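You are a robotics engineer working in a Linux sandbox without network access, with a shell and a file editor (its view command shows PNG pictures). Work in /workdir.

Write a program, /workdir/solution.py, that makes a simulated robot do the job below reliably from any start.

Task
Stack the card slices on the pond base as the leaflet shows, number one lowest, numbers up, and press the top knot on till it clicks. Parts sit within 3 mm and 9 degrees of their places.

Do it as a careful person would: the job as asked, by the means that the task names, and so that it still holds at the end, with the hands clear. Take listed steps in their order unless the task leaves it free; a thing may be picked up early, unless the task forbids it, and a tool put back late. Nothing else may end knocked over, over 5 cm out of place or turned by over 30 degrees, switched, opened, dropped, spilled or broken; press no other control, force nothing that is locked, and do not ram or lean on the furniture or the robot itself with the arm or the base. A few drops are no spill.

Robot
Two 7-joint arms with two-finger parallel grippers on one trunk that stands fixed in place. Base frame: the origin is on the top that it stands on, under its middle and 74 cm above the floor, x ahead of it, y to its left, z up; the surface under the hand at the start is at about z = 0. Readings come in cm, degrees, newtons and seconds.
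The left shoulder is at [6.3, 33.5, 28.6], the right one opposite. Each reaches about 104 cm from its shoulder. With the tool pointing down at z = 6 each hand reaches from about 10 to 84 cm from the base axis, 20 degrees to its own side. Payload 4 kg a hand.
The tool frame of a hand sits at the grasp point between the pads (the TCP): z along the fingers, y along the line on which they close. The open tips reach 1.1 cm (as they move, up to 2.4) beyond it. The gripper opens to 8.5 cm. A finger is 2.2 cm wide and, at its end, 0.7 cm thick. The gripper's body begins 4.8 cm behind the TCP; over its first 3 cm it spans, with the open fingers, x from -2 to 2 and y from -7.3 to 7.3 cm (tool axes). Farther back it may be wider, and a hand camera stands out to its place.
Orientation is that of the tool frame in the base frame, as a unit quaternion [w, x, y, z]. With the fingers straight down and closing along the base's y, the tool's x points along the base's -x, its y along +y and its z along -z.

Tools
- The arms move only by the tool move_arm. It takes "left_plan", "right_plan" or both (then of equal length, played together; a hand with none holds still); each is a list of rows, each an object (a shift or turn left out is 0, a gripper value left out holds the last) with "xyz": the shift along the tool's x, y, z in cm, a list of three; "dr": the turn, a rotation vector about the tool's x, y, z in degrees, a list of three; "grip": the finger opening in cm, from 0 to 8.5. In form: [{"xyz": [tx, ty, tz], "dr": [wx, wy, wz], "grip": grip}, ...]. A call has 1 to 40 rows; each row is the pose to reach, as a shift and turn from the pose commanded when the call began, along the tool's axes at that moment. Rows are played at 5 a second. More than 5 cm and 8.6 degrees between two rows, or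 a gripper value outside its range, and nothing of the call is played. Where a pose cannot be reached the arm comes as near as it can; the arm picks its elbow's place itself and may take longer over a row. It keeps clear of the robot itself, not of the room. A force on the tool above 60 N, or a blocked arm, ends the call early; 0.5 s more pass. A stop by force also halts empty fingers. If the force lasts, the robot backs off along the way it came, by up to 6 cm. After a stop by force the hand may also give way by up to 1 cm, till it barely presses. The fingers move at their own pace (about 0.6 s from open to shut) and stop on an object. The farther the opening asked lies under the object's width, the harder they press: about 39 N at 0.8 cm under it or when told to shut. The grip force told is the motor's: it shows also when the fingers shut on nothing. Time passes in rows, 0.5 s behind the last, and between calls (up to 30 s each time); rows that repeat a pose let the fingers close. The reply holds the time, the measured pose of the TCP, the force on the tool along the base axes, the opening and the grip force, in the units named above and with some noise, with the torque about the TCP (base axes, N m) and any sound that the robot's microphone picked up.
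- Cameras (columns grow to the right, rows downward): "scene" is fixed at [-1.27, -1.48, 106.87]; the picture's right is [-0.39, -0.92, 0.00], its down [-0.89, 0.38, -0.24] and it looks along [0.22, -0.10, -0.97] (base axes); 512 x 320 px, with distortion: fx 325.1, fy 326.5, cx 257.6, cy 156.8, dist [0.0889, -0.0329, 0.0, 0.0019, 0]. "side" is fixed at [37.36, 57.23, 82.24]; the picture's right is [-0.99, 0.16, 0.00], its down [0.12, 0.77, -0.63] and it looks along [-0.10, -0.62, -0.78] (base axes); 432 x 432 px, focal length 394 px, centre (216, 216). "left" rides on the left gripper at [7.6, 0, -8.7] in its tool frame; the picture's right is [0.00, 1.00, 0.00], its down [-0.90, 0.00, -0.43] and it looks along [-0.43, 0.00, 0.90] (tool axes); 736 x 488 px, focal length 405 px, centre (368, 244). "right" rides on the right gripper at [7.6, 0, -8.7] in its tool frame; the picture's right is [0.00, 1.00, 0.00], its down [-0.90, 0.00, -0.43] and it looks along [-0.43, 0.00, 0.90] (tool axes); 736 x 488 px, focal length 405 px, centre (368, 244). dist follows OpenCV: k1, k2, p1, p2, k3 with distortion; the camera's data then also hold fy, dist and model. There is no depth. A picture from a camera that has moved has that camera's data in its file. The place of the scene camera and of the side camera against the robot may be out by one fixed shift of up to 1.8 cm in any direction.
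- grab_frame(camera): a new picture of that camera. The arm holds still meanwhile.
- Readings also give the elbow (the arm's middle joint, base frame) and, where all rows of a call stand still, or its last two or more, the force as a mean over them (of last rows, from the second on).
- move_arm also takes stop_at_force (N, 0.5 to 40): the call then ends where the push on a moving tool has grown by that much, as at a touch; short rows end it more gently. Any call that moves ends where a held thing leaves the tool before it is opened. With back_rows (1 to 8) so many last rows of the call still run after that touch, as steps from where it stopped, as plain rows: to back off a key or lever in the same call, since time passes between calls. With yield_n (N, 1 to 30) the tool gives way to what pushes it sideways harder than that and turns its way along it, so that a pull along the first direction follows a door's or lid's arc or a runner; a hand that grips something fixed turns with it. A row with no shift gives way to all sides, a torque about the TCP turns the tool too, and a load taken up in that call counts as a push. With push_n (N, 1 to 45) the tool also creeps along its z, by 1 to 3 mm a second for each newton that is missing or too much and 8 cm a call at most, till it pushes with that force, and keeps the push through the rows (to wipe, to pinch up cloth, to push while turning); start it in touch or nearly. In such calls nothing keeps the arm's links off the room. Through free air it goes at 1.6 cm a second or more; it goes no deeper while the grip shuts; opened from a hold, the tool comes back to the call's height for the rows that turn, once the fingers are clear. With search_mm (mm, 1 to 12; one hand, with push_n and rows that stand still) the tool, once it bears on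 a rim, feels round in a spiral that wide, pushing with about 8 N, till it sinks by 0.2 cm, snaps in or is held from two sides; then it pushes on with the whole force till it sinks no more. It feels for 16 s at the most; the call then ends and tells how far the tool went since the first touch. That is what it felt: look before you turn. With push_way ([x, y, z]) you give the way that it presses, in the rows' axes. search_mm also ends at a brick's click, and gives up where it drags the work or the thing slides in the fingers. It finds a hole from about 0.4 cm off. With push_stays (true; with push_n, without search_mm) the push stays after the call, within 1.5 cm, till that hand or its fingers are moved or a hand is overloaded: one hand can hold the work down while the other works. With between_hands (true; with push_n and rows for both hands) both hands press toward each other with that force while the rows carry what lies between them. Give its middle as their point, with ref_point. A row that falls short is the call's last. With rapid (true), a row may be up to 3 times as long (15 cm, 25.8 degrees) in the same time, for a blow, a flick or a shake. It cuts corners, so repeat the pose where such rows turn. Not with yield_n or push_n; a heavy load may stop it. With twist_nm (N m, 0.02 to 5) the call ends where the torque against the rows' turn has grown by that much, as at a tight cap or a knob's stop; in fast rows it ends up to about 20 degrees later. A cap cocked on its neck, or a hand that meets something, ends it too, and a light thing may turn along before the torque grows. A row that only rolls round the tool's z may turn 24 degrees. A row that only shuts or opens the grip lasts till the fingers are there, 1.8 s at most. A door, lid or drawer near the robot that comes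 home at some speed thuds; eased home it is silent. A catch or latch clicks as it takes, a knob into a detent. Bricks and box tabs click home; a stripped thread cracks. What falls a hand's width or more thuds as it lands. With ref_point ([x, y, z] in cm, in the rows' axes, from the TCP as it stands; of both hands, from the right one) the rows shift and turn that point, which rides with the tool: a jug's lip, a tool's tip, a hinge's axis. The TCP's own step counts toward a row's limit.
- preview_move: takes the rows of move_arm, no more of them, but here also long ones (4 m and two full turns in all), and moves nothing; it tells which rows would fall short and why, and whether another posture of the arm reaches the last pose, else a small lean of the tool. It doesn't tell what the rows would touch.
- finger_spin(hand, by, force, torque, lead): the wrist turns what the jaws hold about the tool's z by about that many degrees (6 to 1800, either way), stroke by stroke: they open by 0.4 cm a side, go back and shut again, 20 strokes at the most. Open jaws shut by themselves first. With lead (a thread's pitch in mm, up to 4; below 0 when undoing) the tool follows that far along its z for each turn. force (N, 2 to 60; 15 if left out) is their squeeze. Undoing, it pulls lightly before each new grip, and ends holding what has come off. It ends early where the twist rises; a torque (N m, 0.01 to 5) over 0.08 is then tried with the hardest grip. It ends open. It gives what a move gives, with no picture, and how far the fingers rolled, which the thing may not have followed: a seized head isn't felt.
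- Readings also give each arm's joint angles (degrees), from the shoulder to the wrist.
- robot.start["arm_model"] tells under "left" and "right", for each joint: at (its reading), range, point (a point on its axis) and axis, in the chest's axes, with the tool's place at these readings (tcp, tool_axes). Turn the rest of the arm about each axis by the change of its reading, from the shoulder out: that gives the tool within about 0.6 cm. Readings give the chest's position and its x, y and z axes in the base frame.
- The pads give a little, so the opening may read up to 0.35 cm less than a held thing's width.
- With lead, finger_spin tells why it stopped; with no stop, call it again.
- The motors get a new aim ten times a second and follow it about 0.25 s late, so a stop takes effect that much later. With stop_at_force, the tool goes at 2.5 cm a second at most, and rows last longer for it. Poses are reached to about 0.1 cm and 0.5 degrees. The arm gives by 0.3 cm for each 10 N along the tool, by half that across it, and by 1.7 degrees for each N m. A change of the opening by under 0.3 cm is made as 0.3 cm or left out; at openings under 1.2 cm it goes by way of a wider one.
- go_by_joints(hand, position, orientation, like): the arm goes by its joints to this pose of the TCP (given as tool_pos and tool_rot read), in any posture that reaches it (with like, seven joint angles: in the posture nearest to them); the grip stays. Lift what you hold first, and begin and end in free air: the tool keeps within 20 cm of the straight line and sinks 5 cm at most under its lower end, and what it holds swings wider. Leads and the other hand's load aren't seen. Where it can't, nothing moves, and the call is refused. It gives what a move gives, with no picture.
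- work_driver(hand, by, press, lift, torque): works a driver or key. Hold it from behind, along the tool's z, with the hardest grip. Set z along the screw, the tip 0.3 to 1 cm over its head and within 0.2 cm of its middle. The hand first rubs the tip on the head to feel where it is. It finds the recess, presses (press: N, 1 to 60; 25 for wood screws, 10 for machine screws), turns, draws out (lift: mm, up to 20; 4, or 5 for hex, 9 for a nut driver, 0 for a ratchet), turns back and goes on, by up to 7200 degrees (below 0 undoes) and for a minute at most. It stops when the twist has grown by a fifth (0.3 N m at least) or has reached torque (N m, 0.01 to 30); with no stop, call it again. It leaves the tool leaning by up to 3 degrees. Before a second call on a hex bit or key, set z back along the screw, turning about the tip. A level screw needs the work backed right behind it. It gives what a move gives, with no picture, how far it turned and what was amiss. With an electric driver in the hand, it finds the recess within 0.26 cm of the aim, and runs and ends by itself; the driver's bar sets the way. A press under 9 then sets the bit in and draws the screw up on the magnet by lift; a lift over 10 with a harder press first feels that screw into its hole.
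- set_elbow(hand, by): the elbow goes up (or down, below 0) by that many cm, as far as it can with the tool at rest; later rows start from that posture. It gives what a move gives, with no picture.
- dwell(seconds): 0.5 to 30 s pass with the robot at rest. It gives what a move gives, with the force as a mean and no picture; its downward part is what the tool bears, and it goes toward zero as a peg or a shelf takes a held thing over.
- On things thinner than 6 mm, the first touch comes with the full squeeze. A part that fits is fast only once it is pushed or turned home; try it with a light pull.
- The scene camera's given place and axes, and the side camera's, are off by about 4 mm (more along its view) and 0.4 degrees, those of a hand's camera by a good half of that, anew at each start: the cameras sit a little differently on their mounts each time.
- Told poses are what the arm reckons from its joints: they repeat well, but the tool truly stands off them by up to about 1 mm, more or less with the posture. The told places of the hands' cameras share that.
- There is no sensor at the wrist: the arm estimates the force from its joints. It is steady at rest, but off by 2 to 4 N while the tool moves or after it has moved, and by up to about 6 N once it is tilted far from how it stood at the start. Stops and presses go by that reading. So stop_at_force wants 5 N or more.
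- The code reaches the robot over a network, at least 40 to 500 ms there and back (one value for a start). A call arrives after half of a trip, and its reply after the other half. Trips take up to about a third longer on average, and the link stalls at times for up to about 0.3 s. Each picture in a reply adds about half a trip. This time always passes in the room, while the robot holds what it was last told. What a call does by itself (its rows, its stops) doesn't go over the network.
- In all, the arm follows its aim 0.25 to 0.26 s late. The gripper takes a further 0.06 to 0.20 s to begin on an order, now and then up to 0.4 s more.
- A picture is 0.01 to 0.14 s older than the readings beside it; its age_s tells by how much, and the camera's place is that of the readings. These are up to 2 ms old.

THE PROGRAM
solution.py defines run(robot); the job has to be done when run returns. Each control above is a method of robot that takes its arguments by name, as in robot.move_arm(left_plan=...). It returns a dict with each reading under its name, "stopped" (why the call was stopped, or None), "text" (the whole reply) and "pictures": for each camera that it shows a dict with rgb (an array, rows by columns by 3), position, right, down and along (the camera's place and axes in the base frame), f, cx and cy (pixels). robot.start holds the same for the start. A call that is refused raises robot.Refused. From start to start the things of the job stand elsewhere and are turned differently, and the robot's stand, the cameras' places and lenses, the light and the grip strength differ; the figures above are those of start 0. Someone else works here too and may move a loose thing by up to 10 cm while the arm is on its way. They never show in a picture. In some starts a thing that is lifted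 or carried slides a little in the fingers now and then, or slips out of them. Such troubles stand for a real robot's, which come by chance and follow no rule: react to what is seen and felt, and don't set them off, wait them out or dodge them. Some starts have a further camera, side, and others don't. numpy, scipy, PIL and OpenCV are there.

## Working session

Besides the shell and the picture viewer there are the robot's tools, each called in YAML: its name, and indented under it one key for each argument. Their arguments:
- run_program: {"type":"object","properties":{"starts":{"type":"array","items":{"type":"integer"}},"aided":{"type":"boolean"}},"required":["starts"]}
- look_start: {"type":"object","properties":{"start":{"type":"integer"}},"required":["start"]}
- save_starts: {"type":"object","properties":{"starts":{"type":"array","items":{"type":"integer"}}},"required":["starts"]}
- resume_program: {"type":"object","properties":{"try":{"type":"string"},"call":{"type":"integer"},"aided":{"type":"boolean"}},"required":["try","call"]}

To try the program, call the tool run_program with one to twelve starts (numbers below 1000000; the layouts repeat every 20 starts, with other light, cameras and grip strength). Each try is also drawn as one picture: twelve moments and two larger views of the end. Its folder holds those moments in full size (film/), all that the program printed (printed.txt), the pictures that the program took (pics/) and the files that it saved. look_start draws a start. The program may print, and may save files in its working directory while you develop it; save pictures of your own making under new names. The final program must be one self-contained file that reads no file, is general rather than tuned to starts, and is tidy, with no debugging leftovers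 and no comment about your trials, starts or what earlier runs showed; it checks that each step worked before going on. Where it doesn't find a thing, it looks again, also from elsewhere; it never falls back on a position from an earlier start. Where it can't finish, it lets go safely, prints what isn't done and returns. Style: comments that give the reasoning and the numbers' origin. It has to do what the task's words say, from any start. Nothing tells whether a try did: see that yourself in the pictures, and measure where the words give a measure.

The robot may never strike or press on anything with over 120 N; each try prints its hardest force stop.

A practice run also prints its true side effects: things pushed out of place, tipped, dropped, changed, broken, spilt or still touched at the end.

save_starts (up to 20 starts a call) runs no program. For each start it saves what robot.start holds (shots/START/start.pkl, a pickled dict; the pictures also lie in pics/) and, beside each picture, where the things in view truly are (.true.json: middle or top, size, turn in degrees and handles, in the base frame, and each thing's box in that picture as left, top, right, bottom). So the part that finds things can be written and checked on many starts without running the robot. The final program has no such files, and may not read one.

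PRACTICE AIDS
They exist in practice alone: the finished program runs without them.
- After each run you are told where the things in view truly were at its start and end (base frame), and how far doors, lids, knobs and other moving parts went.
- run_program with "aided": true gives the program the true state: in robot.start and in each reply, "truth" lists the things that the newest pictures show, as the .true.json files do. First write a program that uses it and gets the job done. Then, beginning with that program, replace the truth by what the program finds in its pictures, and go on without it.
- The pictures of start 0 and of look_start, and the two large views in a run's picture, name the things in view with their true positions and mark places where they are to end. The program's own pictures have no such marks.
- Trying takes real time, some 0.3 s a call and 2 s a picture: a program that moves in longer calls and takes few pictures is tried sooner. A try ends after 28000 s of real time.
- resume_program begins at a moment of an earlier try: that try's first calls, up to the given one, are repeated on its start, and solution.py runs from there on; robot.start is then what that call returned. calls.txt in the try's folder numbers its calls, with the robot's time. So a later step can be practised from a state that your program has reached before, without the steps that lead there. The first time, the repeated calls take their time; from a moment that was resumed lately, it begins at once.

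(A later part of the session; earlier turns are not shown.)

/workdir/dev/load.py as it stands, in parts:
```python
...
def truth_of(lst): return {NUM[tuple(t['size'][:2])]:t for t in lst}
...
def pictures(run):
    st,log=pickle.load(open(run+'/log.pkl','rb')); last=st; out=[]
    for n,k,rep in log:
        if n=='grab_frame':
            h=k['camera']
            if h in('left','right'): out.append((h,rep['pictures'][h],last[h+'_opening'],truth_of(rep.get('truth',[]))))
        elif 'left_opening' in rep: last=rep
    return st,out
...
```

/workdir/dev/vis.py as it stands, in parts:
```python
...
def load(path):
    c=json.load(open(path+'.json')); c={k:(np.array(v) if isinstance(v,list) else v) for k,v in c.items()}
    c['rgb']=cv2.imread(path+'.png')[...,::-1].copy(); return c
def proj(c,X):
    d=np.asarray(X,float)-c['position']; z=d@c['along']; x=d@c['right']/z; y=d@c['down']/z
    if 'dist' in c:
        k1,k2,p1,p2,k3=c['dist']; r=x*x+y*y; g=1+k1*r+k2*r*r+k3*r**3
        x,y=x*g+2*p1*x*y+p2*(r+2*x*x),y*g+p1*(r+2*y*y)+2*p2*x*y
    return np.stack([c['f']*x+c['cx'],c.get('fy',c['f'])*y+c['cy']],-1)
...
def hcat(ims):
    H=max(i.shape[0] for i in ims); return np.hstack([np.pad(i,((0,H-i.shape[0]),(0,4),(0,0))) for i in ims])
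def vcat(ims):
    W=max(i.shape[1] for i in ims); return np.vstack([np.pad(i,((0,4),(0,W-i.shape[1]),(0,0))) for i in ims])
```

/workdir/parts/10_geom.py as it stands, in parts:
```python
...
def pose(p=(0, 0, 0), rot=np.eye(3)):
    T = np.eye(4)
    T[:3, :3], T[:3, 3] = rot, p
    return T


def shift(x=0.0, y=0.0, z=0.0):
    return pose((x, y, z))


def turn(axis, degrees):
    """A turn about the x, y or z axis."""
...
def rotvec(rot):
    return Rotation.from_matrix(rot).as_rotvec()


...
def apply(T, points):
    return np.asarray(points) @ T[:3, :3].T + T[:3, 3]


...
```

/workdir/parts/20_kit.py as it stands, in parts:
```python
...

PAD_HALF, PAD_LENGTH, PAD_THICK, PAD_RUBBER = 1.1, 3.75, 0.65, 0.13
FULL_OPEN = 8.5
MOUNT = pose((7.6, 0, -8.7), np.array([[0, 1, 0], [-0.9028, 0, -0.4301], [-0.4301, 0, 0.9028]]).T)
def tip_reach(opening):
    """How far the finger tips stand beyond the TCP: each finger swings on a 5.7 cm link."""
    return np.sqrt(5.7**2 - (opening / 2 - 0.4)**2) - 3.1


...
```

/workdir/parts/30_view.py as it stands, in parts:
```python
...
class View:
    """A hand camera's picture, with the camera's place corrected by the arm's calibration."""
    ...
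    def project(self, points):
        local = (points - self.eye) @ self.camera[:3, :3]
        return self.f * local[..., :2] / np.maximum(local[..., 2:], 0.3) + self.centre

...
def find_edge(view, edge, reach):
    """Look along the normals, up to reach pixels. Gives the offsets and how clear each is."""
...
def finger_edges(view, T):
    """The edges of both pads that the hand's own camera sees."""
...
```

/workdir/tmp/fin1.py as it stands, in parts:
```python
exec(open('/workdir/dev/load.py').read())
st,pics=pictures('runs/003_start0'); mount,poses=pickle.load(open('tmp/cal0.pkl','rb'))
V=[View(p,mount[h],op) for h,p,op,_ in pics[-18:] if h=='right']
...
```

View /workdir/tmp/m.png

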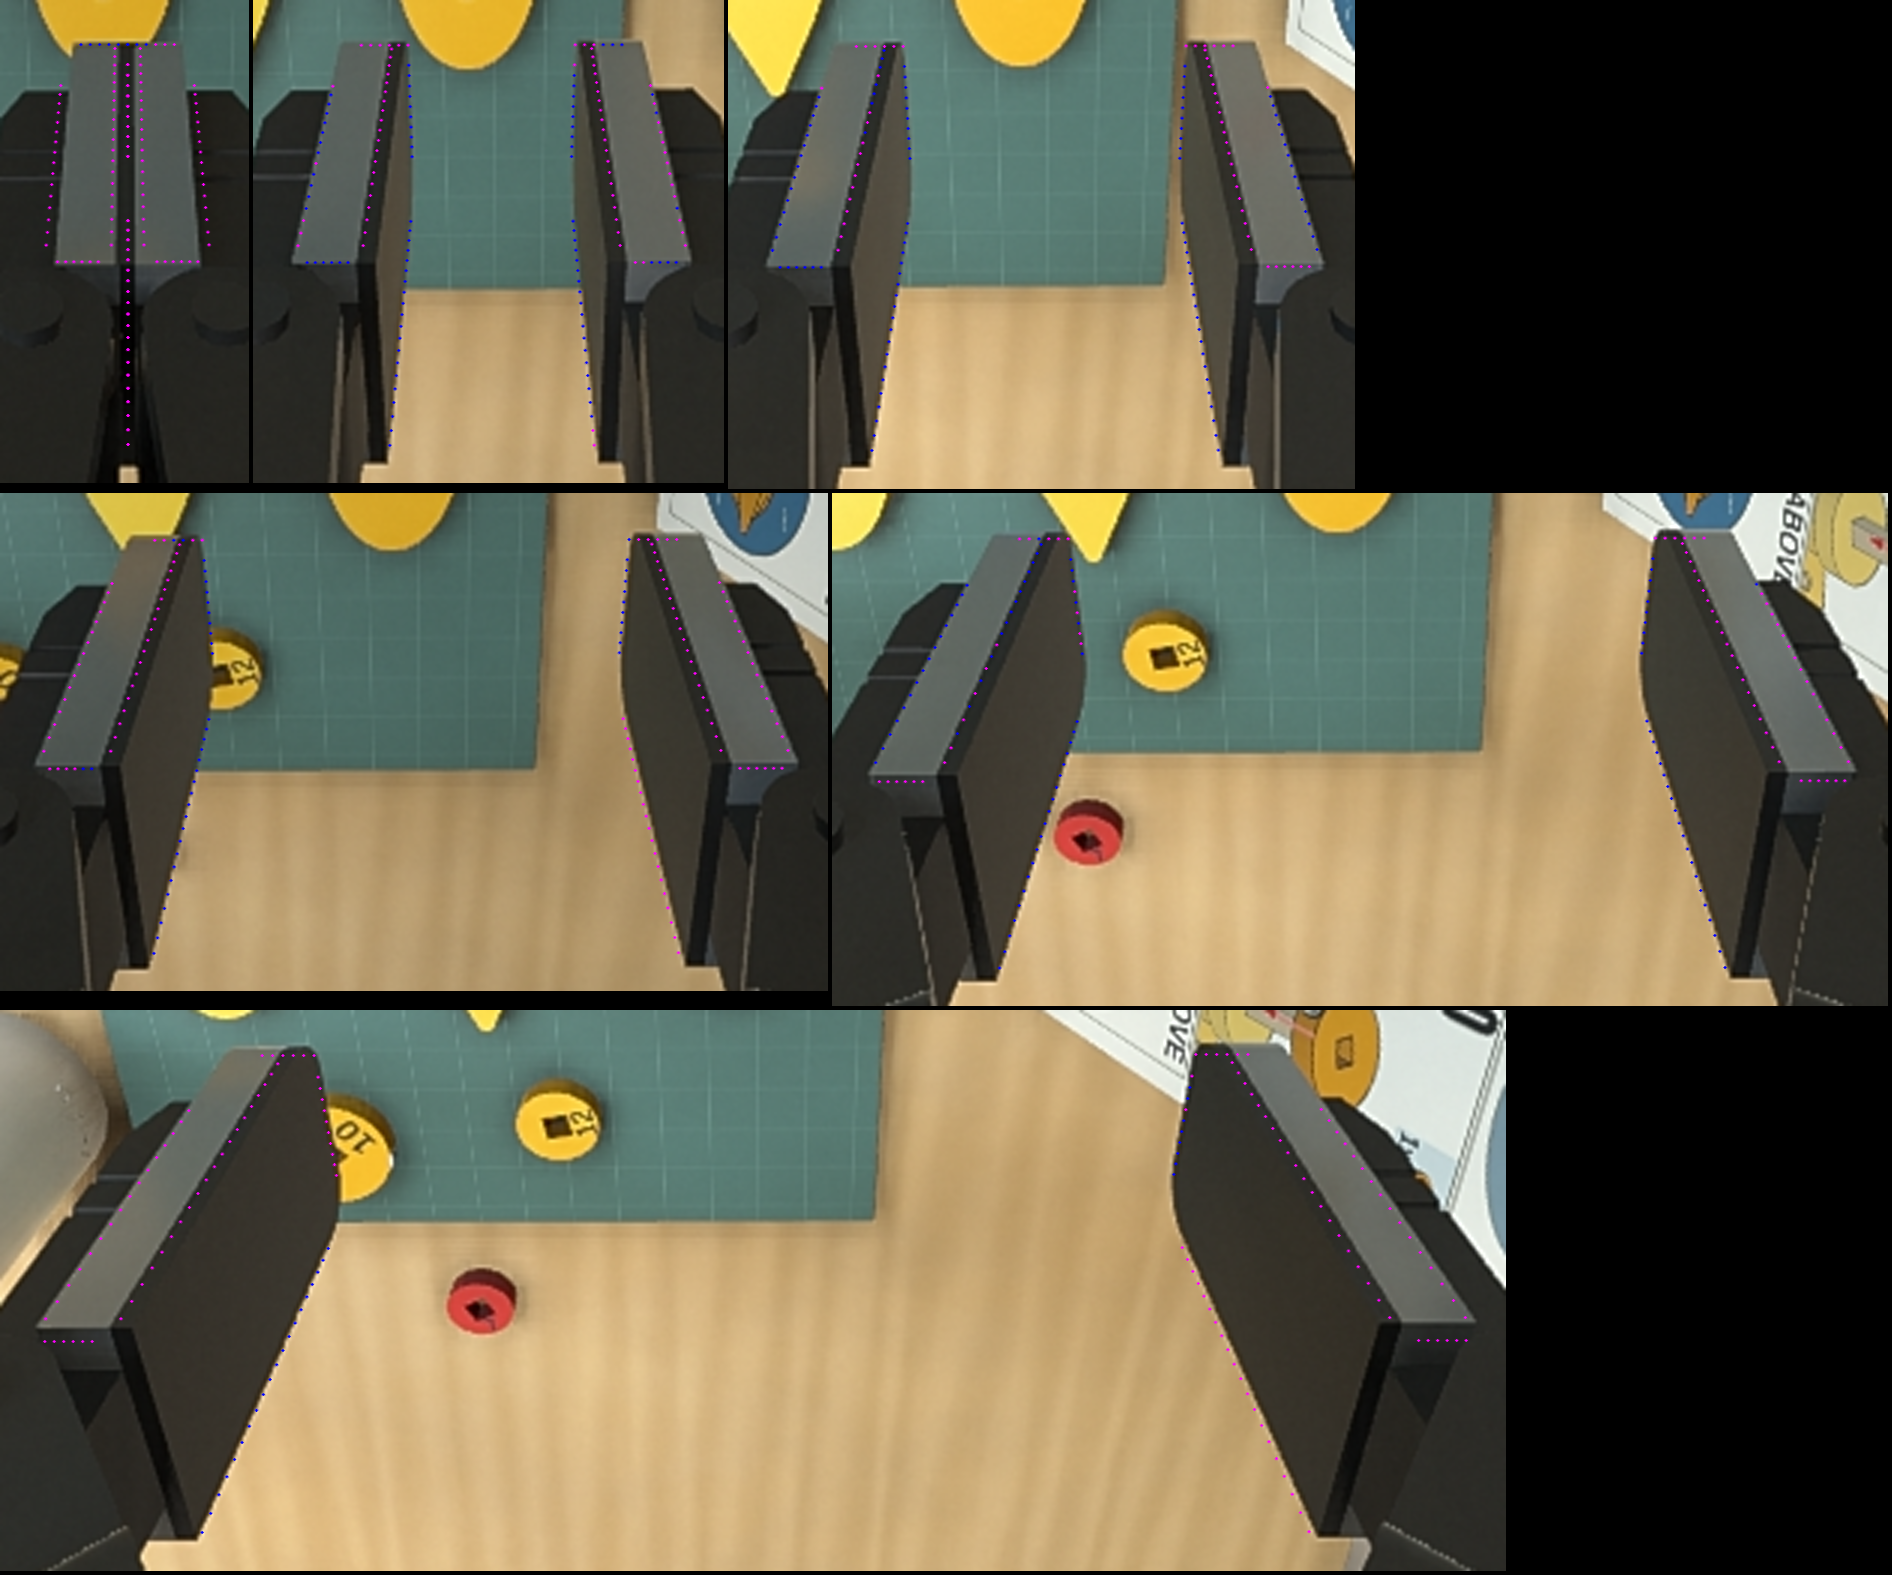

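```bash
cd /workdir; cat > tmp/fin2.py <<'EOF'
exec(open('/workdir/dev/load.py').read())
import scipy.optimize as so
st,pics=pictures('runs/003_start0'); mount,poses=pickle.load(open('tmp/cal0.pkl','rb'))
V=[View(p,mount[h],op) for h,p,op,_ in pics[-18:] if h=='right' and op>1]
VL=[View(p,mount[h],op) for h,p,op,_ in pics[2:-18] if h=='left'][:20]
VR=[View(p,mount[h],op) for h,p,op,_ in pics[2:-18] if h=='right'][:20]
def go(Vs):
  global PAD_HALF,PAD_LENGTH,PAD_THICK,PAD_RUBBER,tip_reach
  op=Vs[0].opening
  x=np.array([np.sqrt(5.7**2 - (op / 2 - 0.4)**2) - 3.1,op,1.1,3.75,.65,.13,0,0])
  def edges(v,x):
    global PAD_HALF,PAD_LENGTH,PAD_THICK,PAD_RUBBER,tip_reach
    tip_reach=lambda o:x[0]; v.opening=x[1]; PAD_HALF,PAD_LENGTH,PAD_THICK,PAD_RUBBER=x[2:6]
    return finger_edges(v,v.tool@shift(x[6],x[7]))
  for it,r in enumerate((6,4,2,2)):
    obs=[]
    for v in Vs:
        E=edges(v,x); O=[]
        for e in E:
            o,c=find_edge(v,e,r); O.append((v.project(e.points)+o[:,None]*e.normals,c))
        obs.append(O)
    def res(y):
        return np.concatenate([np.sum((v.project(e.points)-uv)*e.normals,1)*c for v,O in zip(Vs,obs) for e,(uv,c) in zip(edges(v,y-1+x),O)]+[[(y[2]-2+x[2]-.1)*300]])
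    s=so.least_squares(res,np.ones(len(x)),loss='cauchy',f_scale=.5,diff_step=1e-3); x=s.x-1+x
  print(op,x,np.median(np.abs(s.fun)).round(2))
for v in V: go([v])
go(VL[:8]);go(VL[8:16]);go(VR[:8])
EOF
python3 tmp/fin2.py
```

```text
1.79 [2.522 1.799 1.1   3.777 0.653 0.149 0.067 0.004] 0.13
3.01 [2.415 2.986 1.1   3.768 0.647 0.145 0.098 0.005] 0.12
4.48 [2.151 4.443 1.1   3.736 0.635 0.137 0.153 0.007] 0.13
6.02 [ 2.09   6.049  1.1    3.765  0.671  0.158 -0.027  0.009] 0.11
7.01 [1.7   6.974 1.1   3.743 0.646 0.141 0.076 0.011] 0.12
8.48 [1.205 8.495 1.1   3.741 0.651 0.144 0.048 0.014] 0.11
8.51 [ 1.192  8.578  1.1    3.763  0.663  0.151 -0.006  0.01 ] 0.07
8.51 [ 1.188  8.576  1.1    3.763  0.661  0.149 -0.001  0.011] 0.08
8.51 [1.178 8.497 1.1   3.746 0.647 0.142 0.063 0.014] 0.11
```

```bash
cd /workdir; sed -i 's/1.1, 3.75, 0.65, 0.13/1.1, 3.75, 0.65, 0.145/' parts/20_kit.py; cat > tmp/fin3.py <<'EOF'
exec(open('/workdir/dev/load.py').read())
def tip_reach(o): return np.sqrt(5.7**2 - (o / 2 - 0.4)**2) - 3.1+.1
def cal(pics):
    V=[View(p,MOUNT,op) for p,op in pics]
    for v in V: v.hidden[:]=0; v.camera=MOUNT.copy(); v.eye=MOUNT[:3,3]
    f=fit(finger_edges,np.eye(4),V,(.2,.2,.2,.25,.25,.25),reach=.35,rounds=8,pivot=MOUNT[:3,3])
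    m=inv(f.pose)@MOUNT
    return np.r_[m[:3,3]-MOUNT[:3,3],np.degrees(rotvec(m[:3,:3]@MOUNT[:3,:3].T)),f.score.mean(),f.pose[:3,3]]
R=[]
for i in range(20):
    st=pickle.load(open('shots/%d/start.pkl'%i,'rb'))
    for h in('left','right'):
        R.append(cal([(st['pictures'][h],st[h+'_opening'])]))
R=np.array(R); print(R[:12]); print(R.mean(0),np.median(R,0),R.std(0),R[:,6].min(),sep='\n')
st,pics=pictures('runs/003_start0')
for h,p,op,_ in pics[-18:]:
    if h=='right': print(op,cal([(p,op)]))
for h,p,op,_ in pics[2:8]: print(op,cal([(p,op)]))
EOF
python3 tmp/fin3.py
```

```text
[[ 0.086  0.017  0.186  0.032  0.143 -0.056  0.951 -0.107 -0.02  -0.206]
 [-0.124 -0.005  0.049 -0.009  0.093  0.189  0.958  0.111  0.028 -0.061]
 [ 0.263  0.231  0.044 -0.371  0.035  0.112  0.98  -0.268 -0.272 -0.051]
 [-0.08  -0.365  0.006  0.065  0.08   0.06   0.955  0.068  0.382 -0.017]
 [ 0.117 -0.327 -0.18   0.222 -0.073  0.039  0.971 -0.106  0.367  0.189]
 [-0.069  0.038 -0.098  0.148 -0.047  0.068  0.956  0.076 -0.006  0.104]
 [-0.155 -0.387 -0.118  0.067 -0.076  0.065  0.952  0.167  0.406  0.127]
 [-0.342  0.031  0.217  0.018 -0.04  -0.03   0.963  0.348 -0.032 -0.212]
 [-0.383 -0.221  0.403 -0.279  0.141  0.196  0.979  0.364  0.205 -0.42 ]
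 [-0.164 -0.009  0.096  0.164 -0.002 -0.22   0.98   0.164  0.005 -0.096]
 [-0.029  0.076  0.296  0.032  0.028 -0.018  0.952  0.025 -0.074 -0.3  ]
 [-0.162  0.125 -0.312  0.091 -0.086 -0.051  0.968  0.176 -0.117  0.323]]
[-0.068 -0.01   0.142  0.018  0.046 -0.001  0.959  0.061  0.012 -0.148]
[-0.081  0.022  0.131  0.032  0.052  0.013  0.968  0.08  -0.017 -0.146]
[0.16  0.164 0.187 0.123 0.074 0.087 0.047 0.162 0.175 0.191]
0.6720408827296148
0.0 [-0.029  0.062  0.156 -0.006 -0.044 -0.014  0.318  0.036 -0.065 -0.15 ]
1.79 [-0.161  0.014  0.257  0.052  0.042  0.211  0.953  0.155  0.021 -0.262]
3.01 [-0.094  0.013  0.178  0.04  -0.066  0.22   0.979  0.104  0.022 -0.17 ]
4.48 [-0.14   0.011  0.191  0.029  0.01   0.225  0.965  0.139  0.023 -0.192]
6.02 [-0.092  0.003  0.089  0.022  0.045  0.191  0.965  0.085  0.025 -0.095]
7.01 [-0.1    0.007  0.082  0.006  0.014  0.237  0.973  0.098  0.025 -0.084]
8.48 [-0.133 -0.001  0.06  -0.018  0.098  0.212  0.963  0.118  0.026 -0.073]
8.51 [ 0.085  0.023  0.183  0.07   0.164 -0.04   0.965 -0.109 -0.018 -0.205]
8.51 [ 0.089  0.015  0.185  0.019  0.132 -0.051  0.952 -0.108 -0.019 -0.203]
8.51 [ 0.083  0.018  0.179  0.053  0.185 -0.05   0.973 -0.11  -0.017 -0.204]
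8.51 [ 0.083  0.018  0.183  0.032  0.179 -0.047  0.958 -0.109 -0.019 -0.207]
8.51 [ 0.085  0.017  0.177  0.055  0.174 -0.064  0.965 -0.11  -0.018 -0.2  ]
8.51 [ 0.082  0.019  0.182  0.055  0.179 -0.051  0.973 -0.108 -0.018 -0.206]
```

```bash
cd /workdir; python3 - <<'EOF'
s=open('parts/20_kit.py').read()
s=s.replace("np.sqrt(5.7**2 - (opening / 2 - 0.4)**2) - 3.1","np.sqrt(5.7**2 - (opening / 2 - 0.57)**2) - 3.27")
open('parts/20_kit.py','w').write(s)
EOF
python3 - <<'EOF'
exec(open('/workdir/dev/load.py').read())
ims=[]
for r in ('005_start30','005_start35'):
    st,pics=pictures('runs/'+r)
    ims.append(hcat([p['rgb'][...,::-1] for h,p,op,_ in (pics[0],pics[2])])); ims.append(hcat([p['rgb'][...,::-1] for h,p,op,_ in (pics[1],pics[3])]))
cv2.imwrite('tmp/m.png',vcat(ims))
EOF
```

```text
(no output)
```

View /workdir/tmp/m.png

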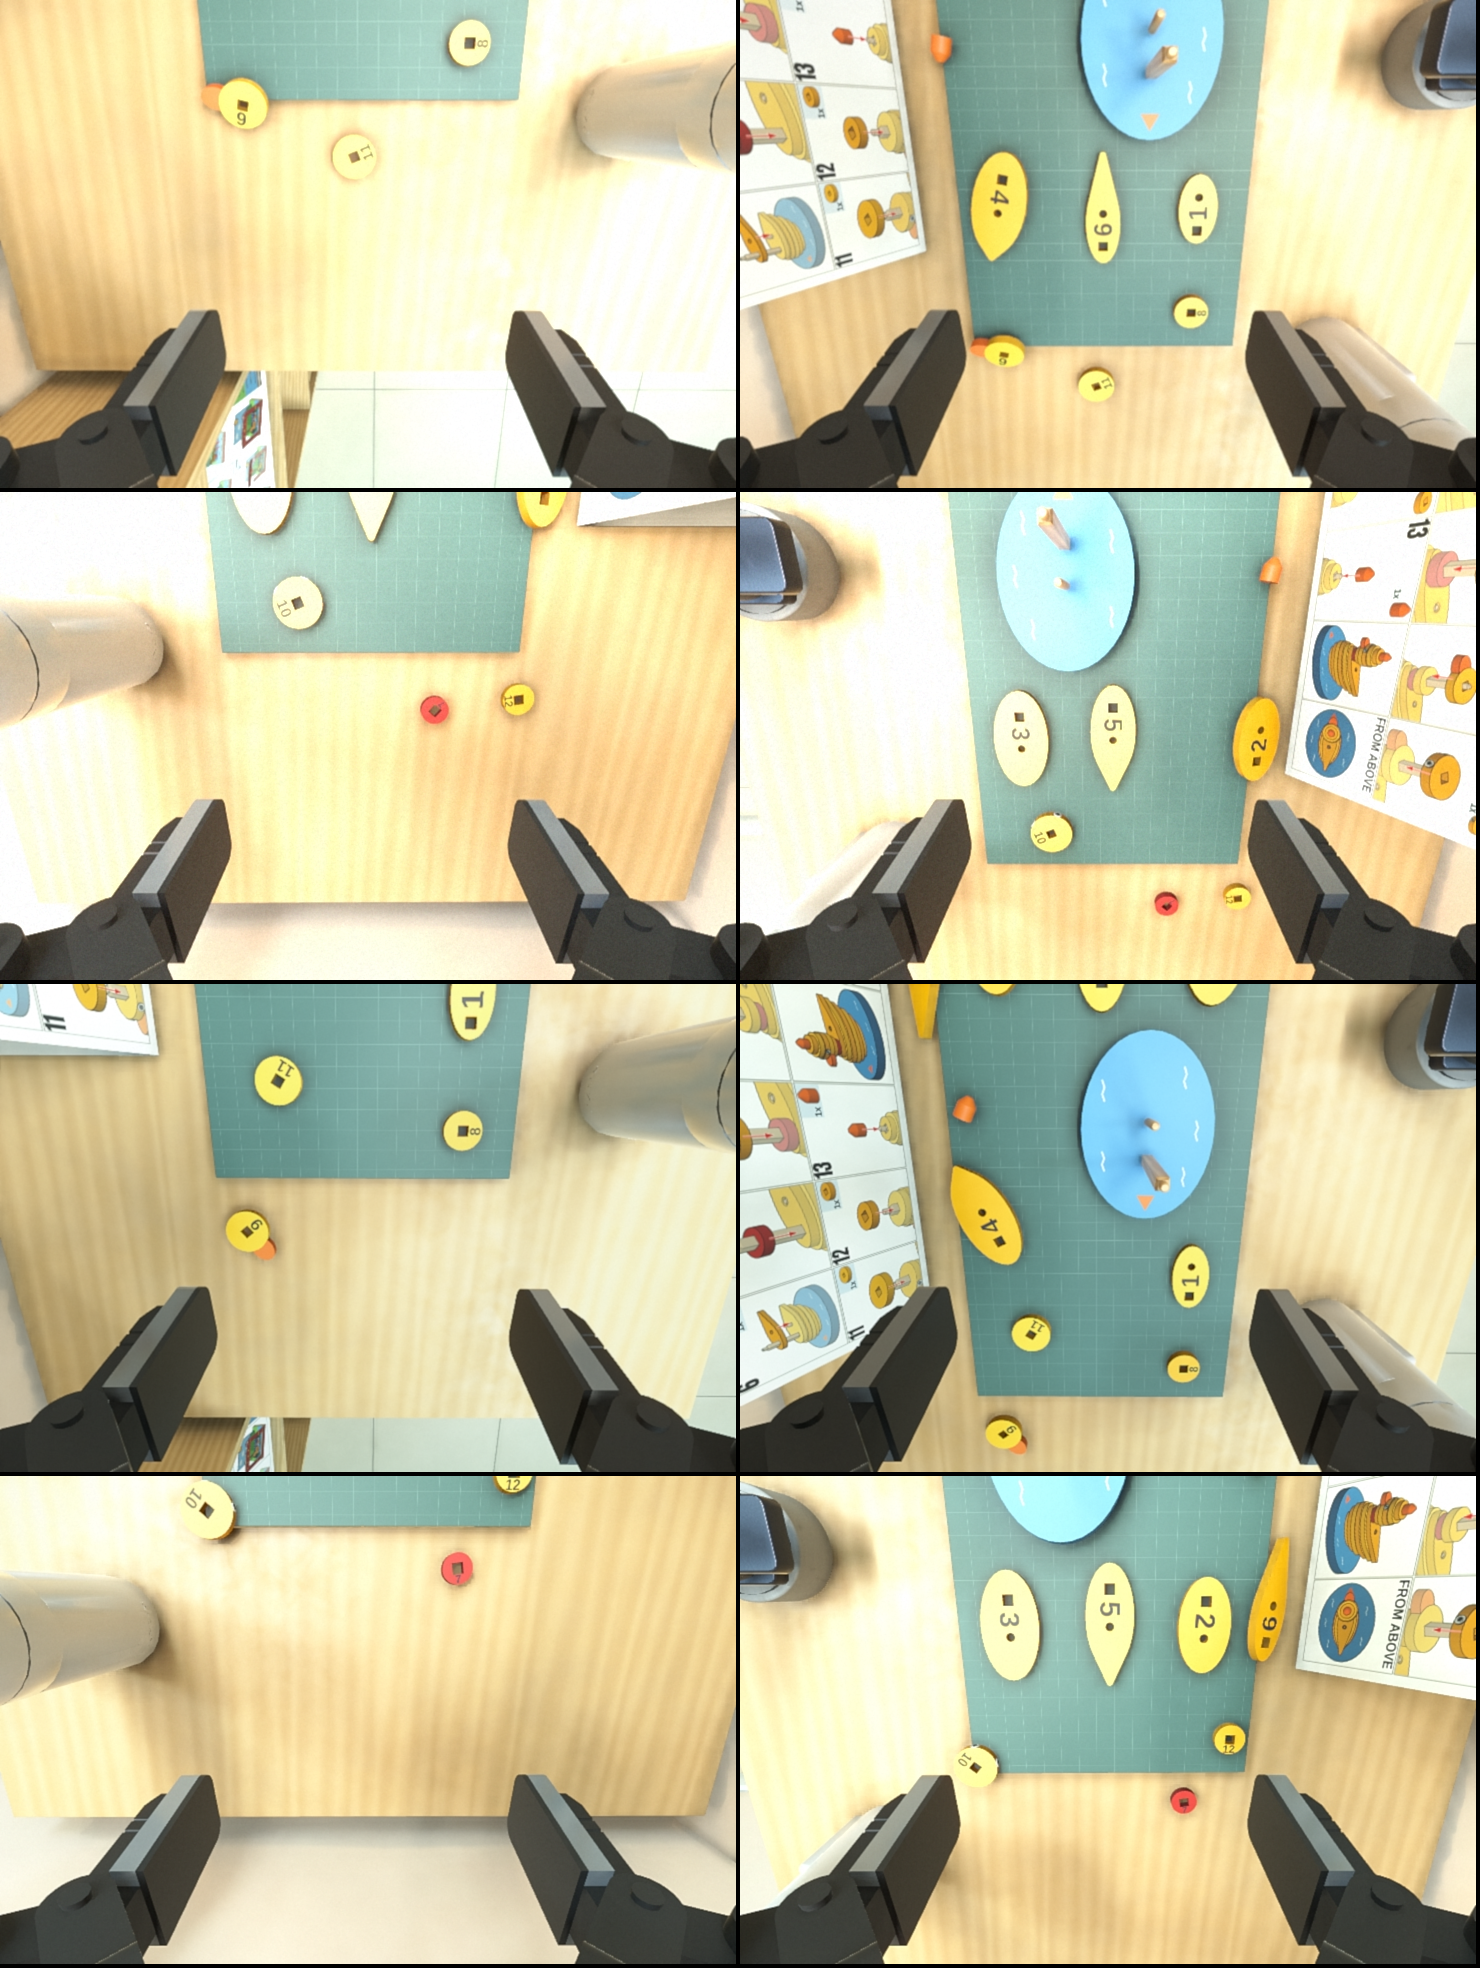

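```bash
cd /workdir; cat > tmp/leaf1.py <<'EOF'
exec(open('/workdir/dev/load.py').read())
import vis
ims=[]
def lines(L,lean):
    H=26.5; d=H*np.tan(np.radians(lean))
    P=[np.linspace(a,b,60) for a,b in (((0,-21,0.1),(0,21,0.1)),((0,21,0),(d,21,H)),((0,-21,0),(d,-21,H)),((d,-21,H),(d,21,H)),((19.3,21,0),(d,21,H)))]
    return apply(L,np.concatenate(P))
for i,cam in ((0,'side'),(3,'scene'),(0,'left'),(7,'right')):
    st=pickle.load(open('shots/%d/start.pkl'%i,'rb')); t=truth_of(json.load(open('shots/%d/pics/000_scene.true.json'%i))['things'])['L']
    L=pose([*t['centre'][:2],0])@turn('z',t['yaw']+90)@shift(-9.65)
    c=vis.load('shots/%d/pics/000_%s'%(i,cam)); im=c['rgb'][...,::-1].copy(); z=1 if cam in('left','right') else 1.5
    im=cv2.resize(im,None,fx=z,fy=z)
    for lean,col in ((14,(255,0,255)),(20,(255,0,0)),(27,(0,160,0))):
        for q in vis.proj(c,lines(L,lean))*z: 
            if abs(q).max()<2000: cv2.circle(im,(int(q[0]),int(q[1])),1,col,-1)
    ims.append(im)
cv2.imwrite('tmp/m.png',vcat([hcat(ims[:2]),hcat(ims[2:])]))
EOF
python3 tmp/leaf1.py
```

```text
(no output)
```

View /workdir/tmp/m.png

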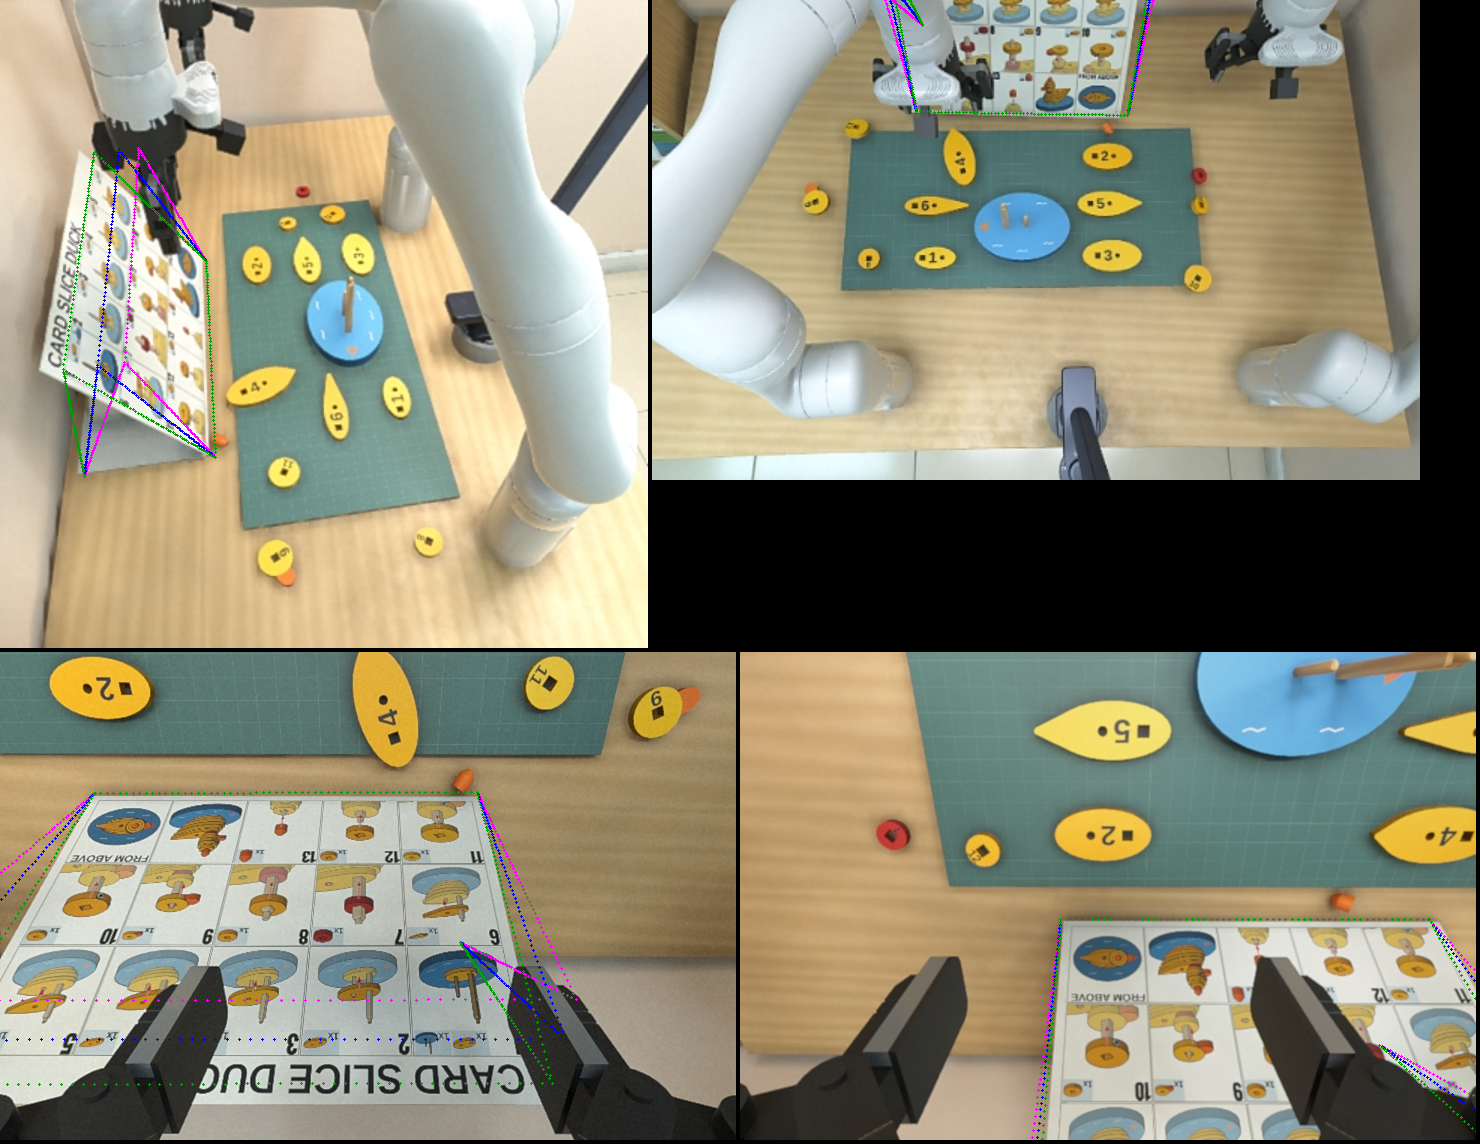

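```bash
cd /workdir; sed -i 's/((14,(255,0,255)),(20,(255,0,0)),(27,(0,160,0)))/((30,(255,0,255)),(35,(255,0,0)))/; s/((0,.side.),(3,.scene.),(0,.left.),(7,.right.))/((0,"side"),(0,"left"))/; s/vcat(\[hcat(ims\[:2\]),hcat(ims\[2:\])\])/hcat(ims)/' tmp/leaf1.py; python3 tmp/leaf1.py
```

```text
(no output)
```

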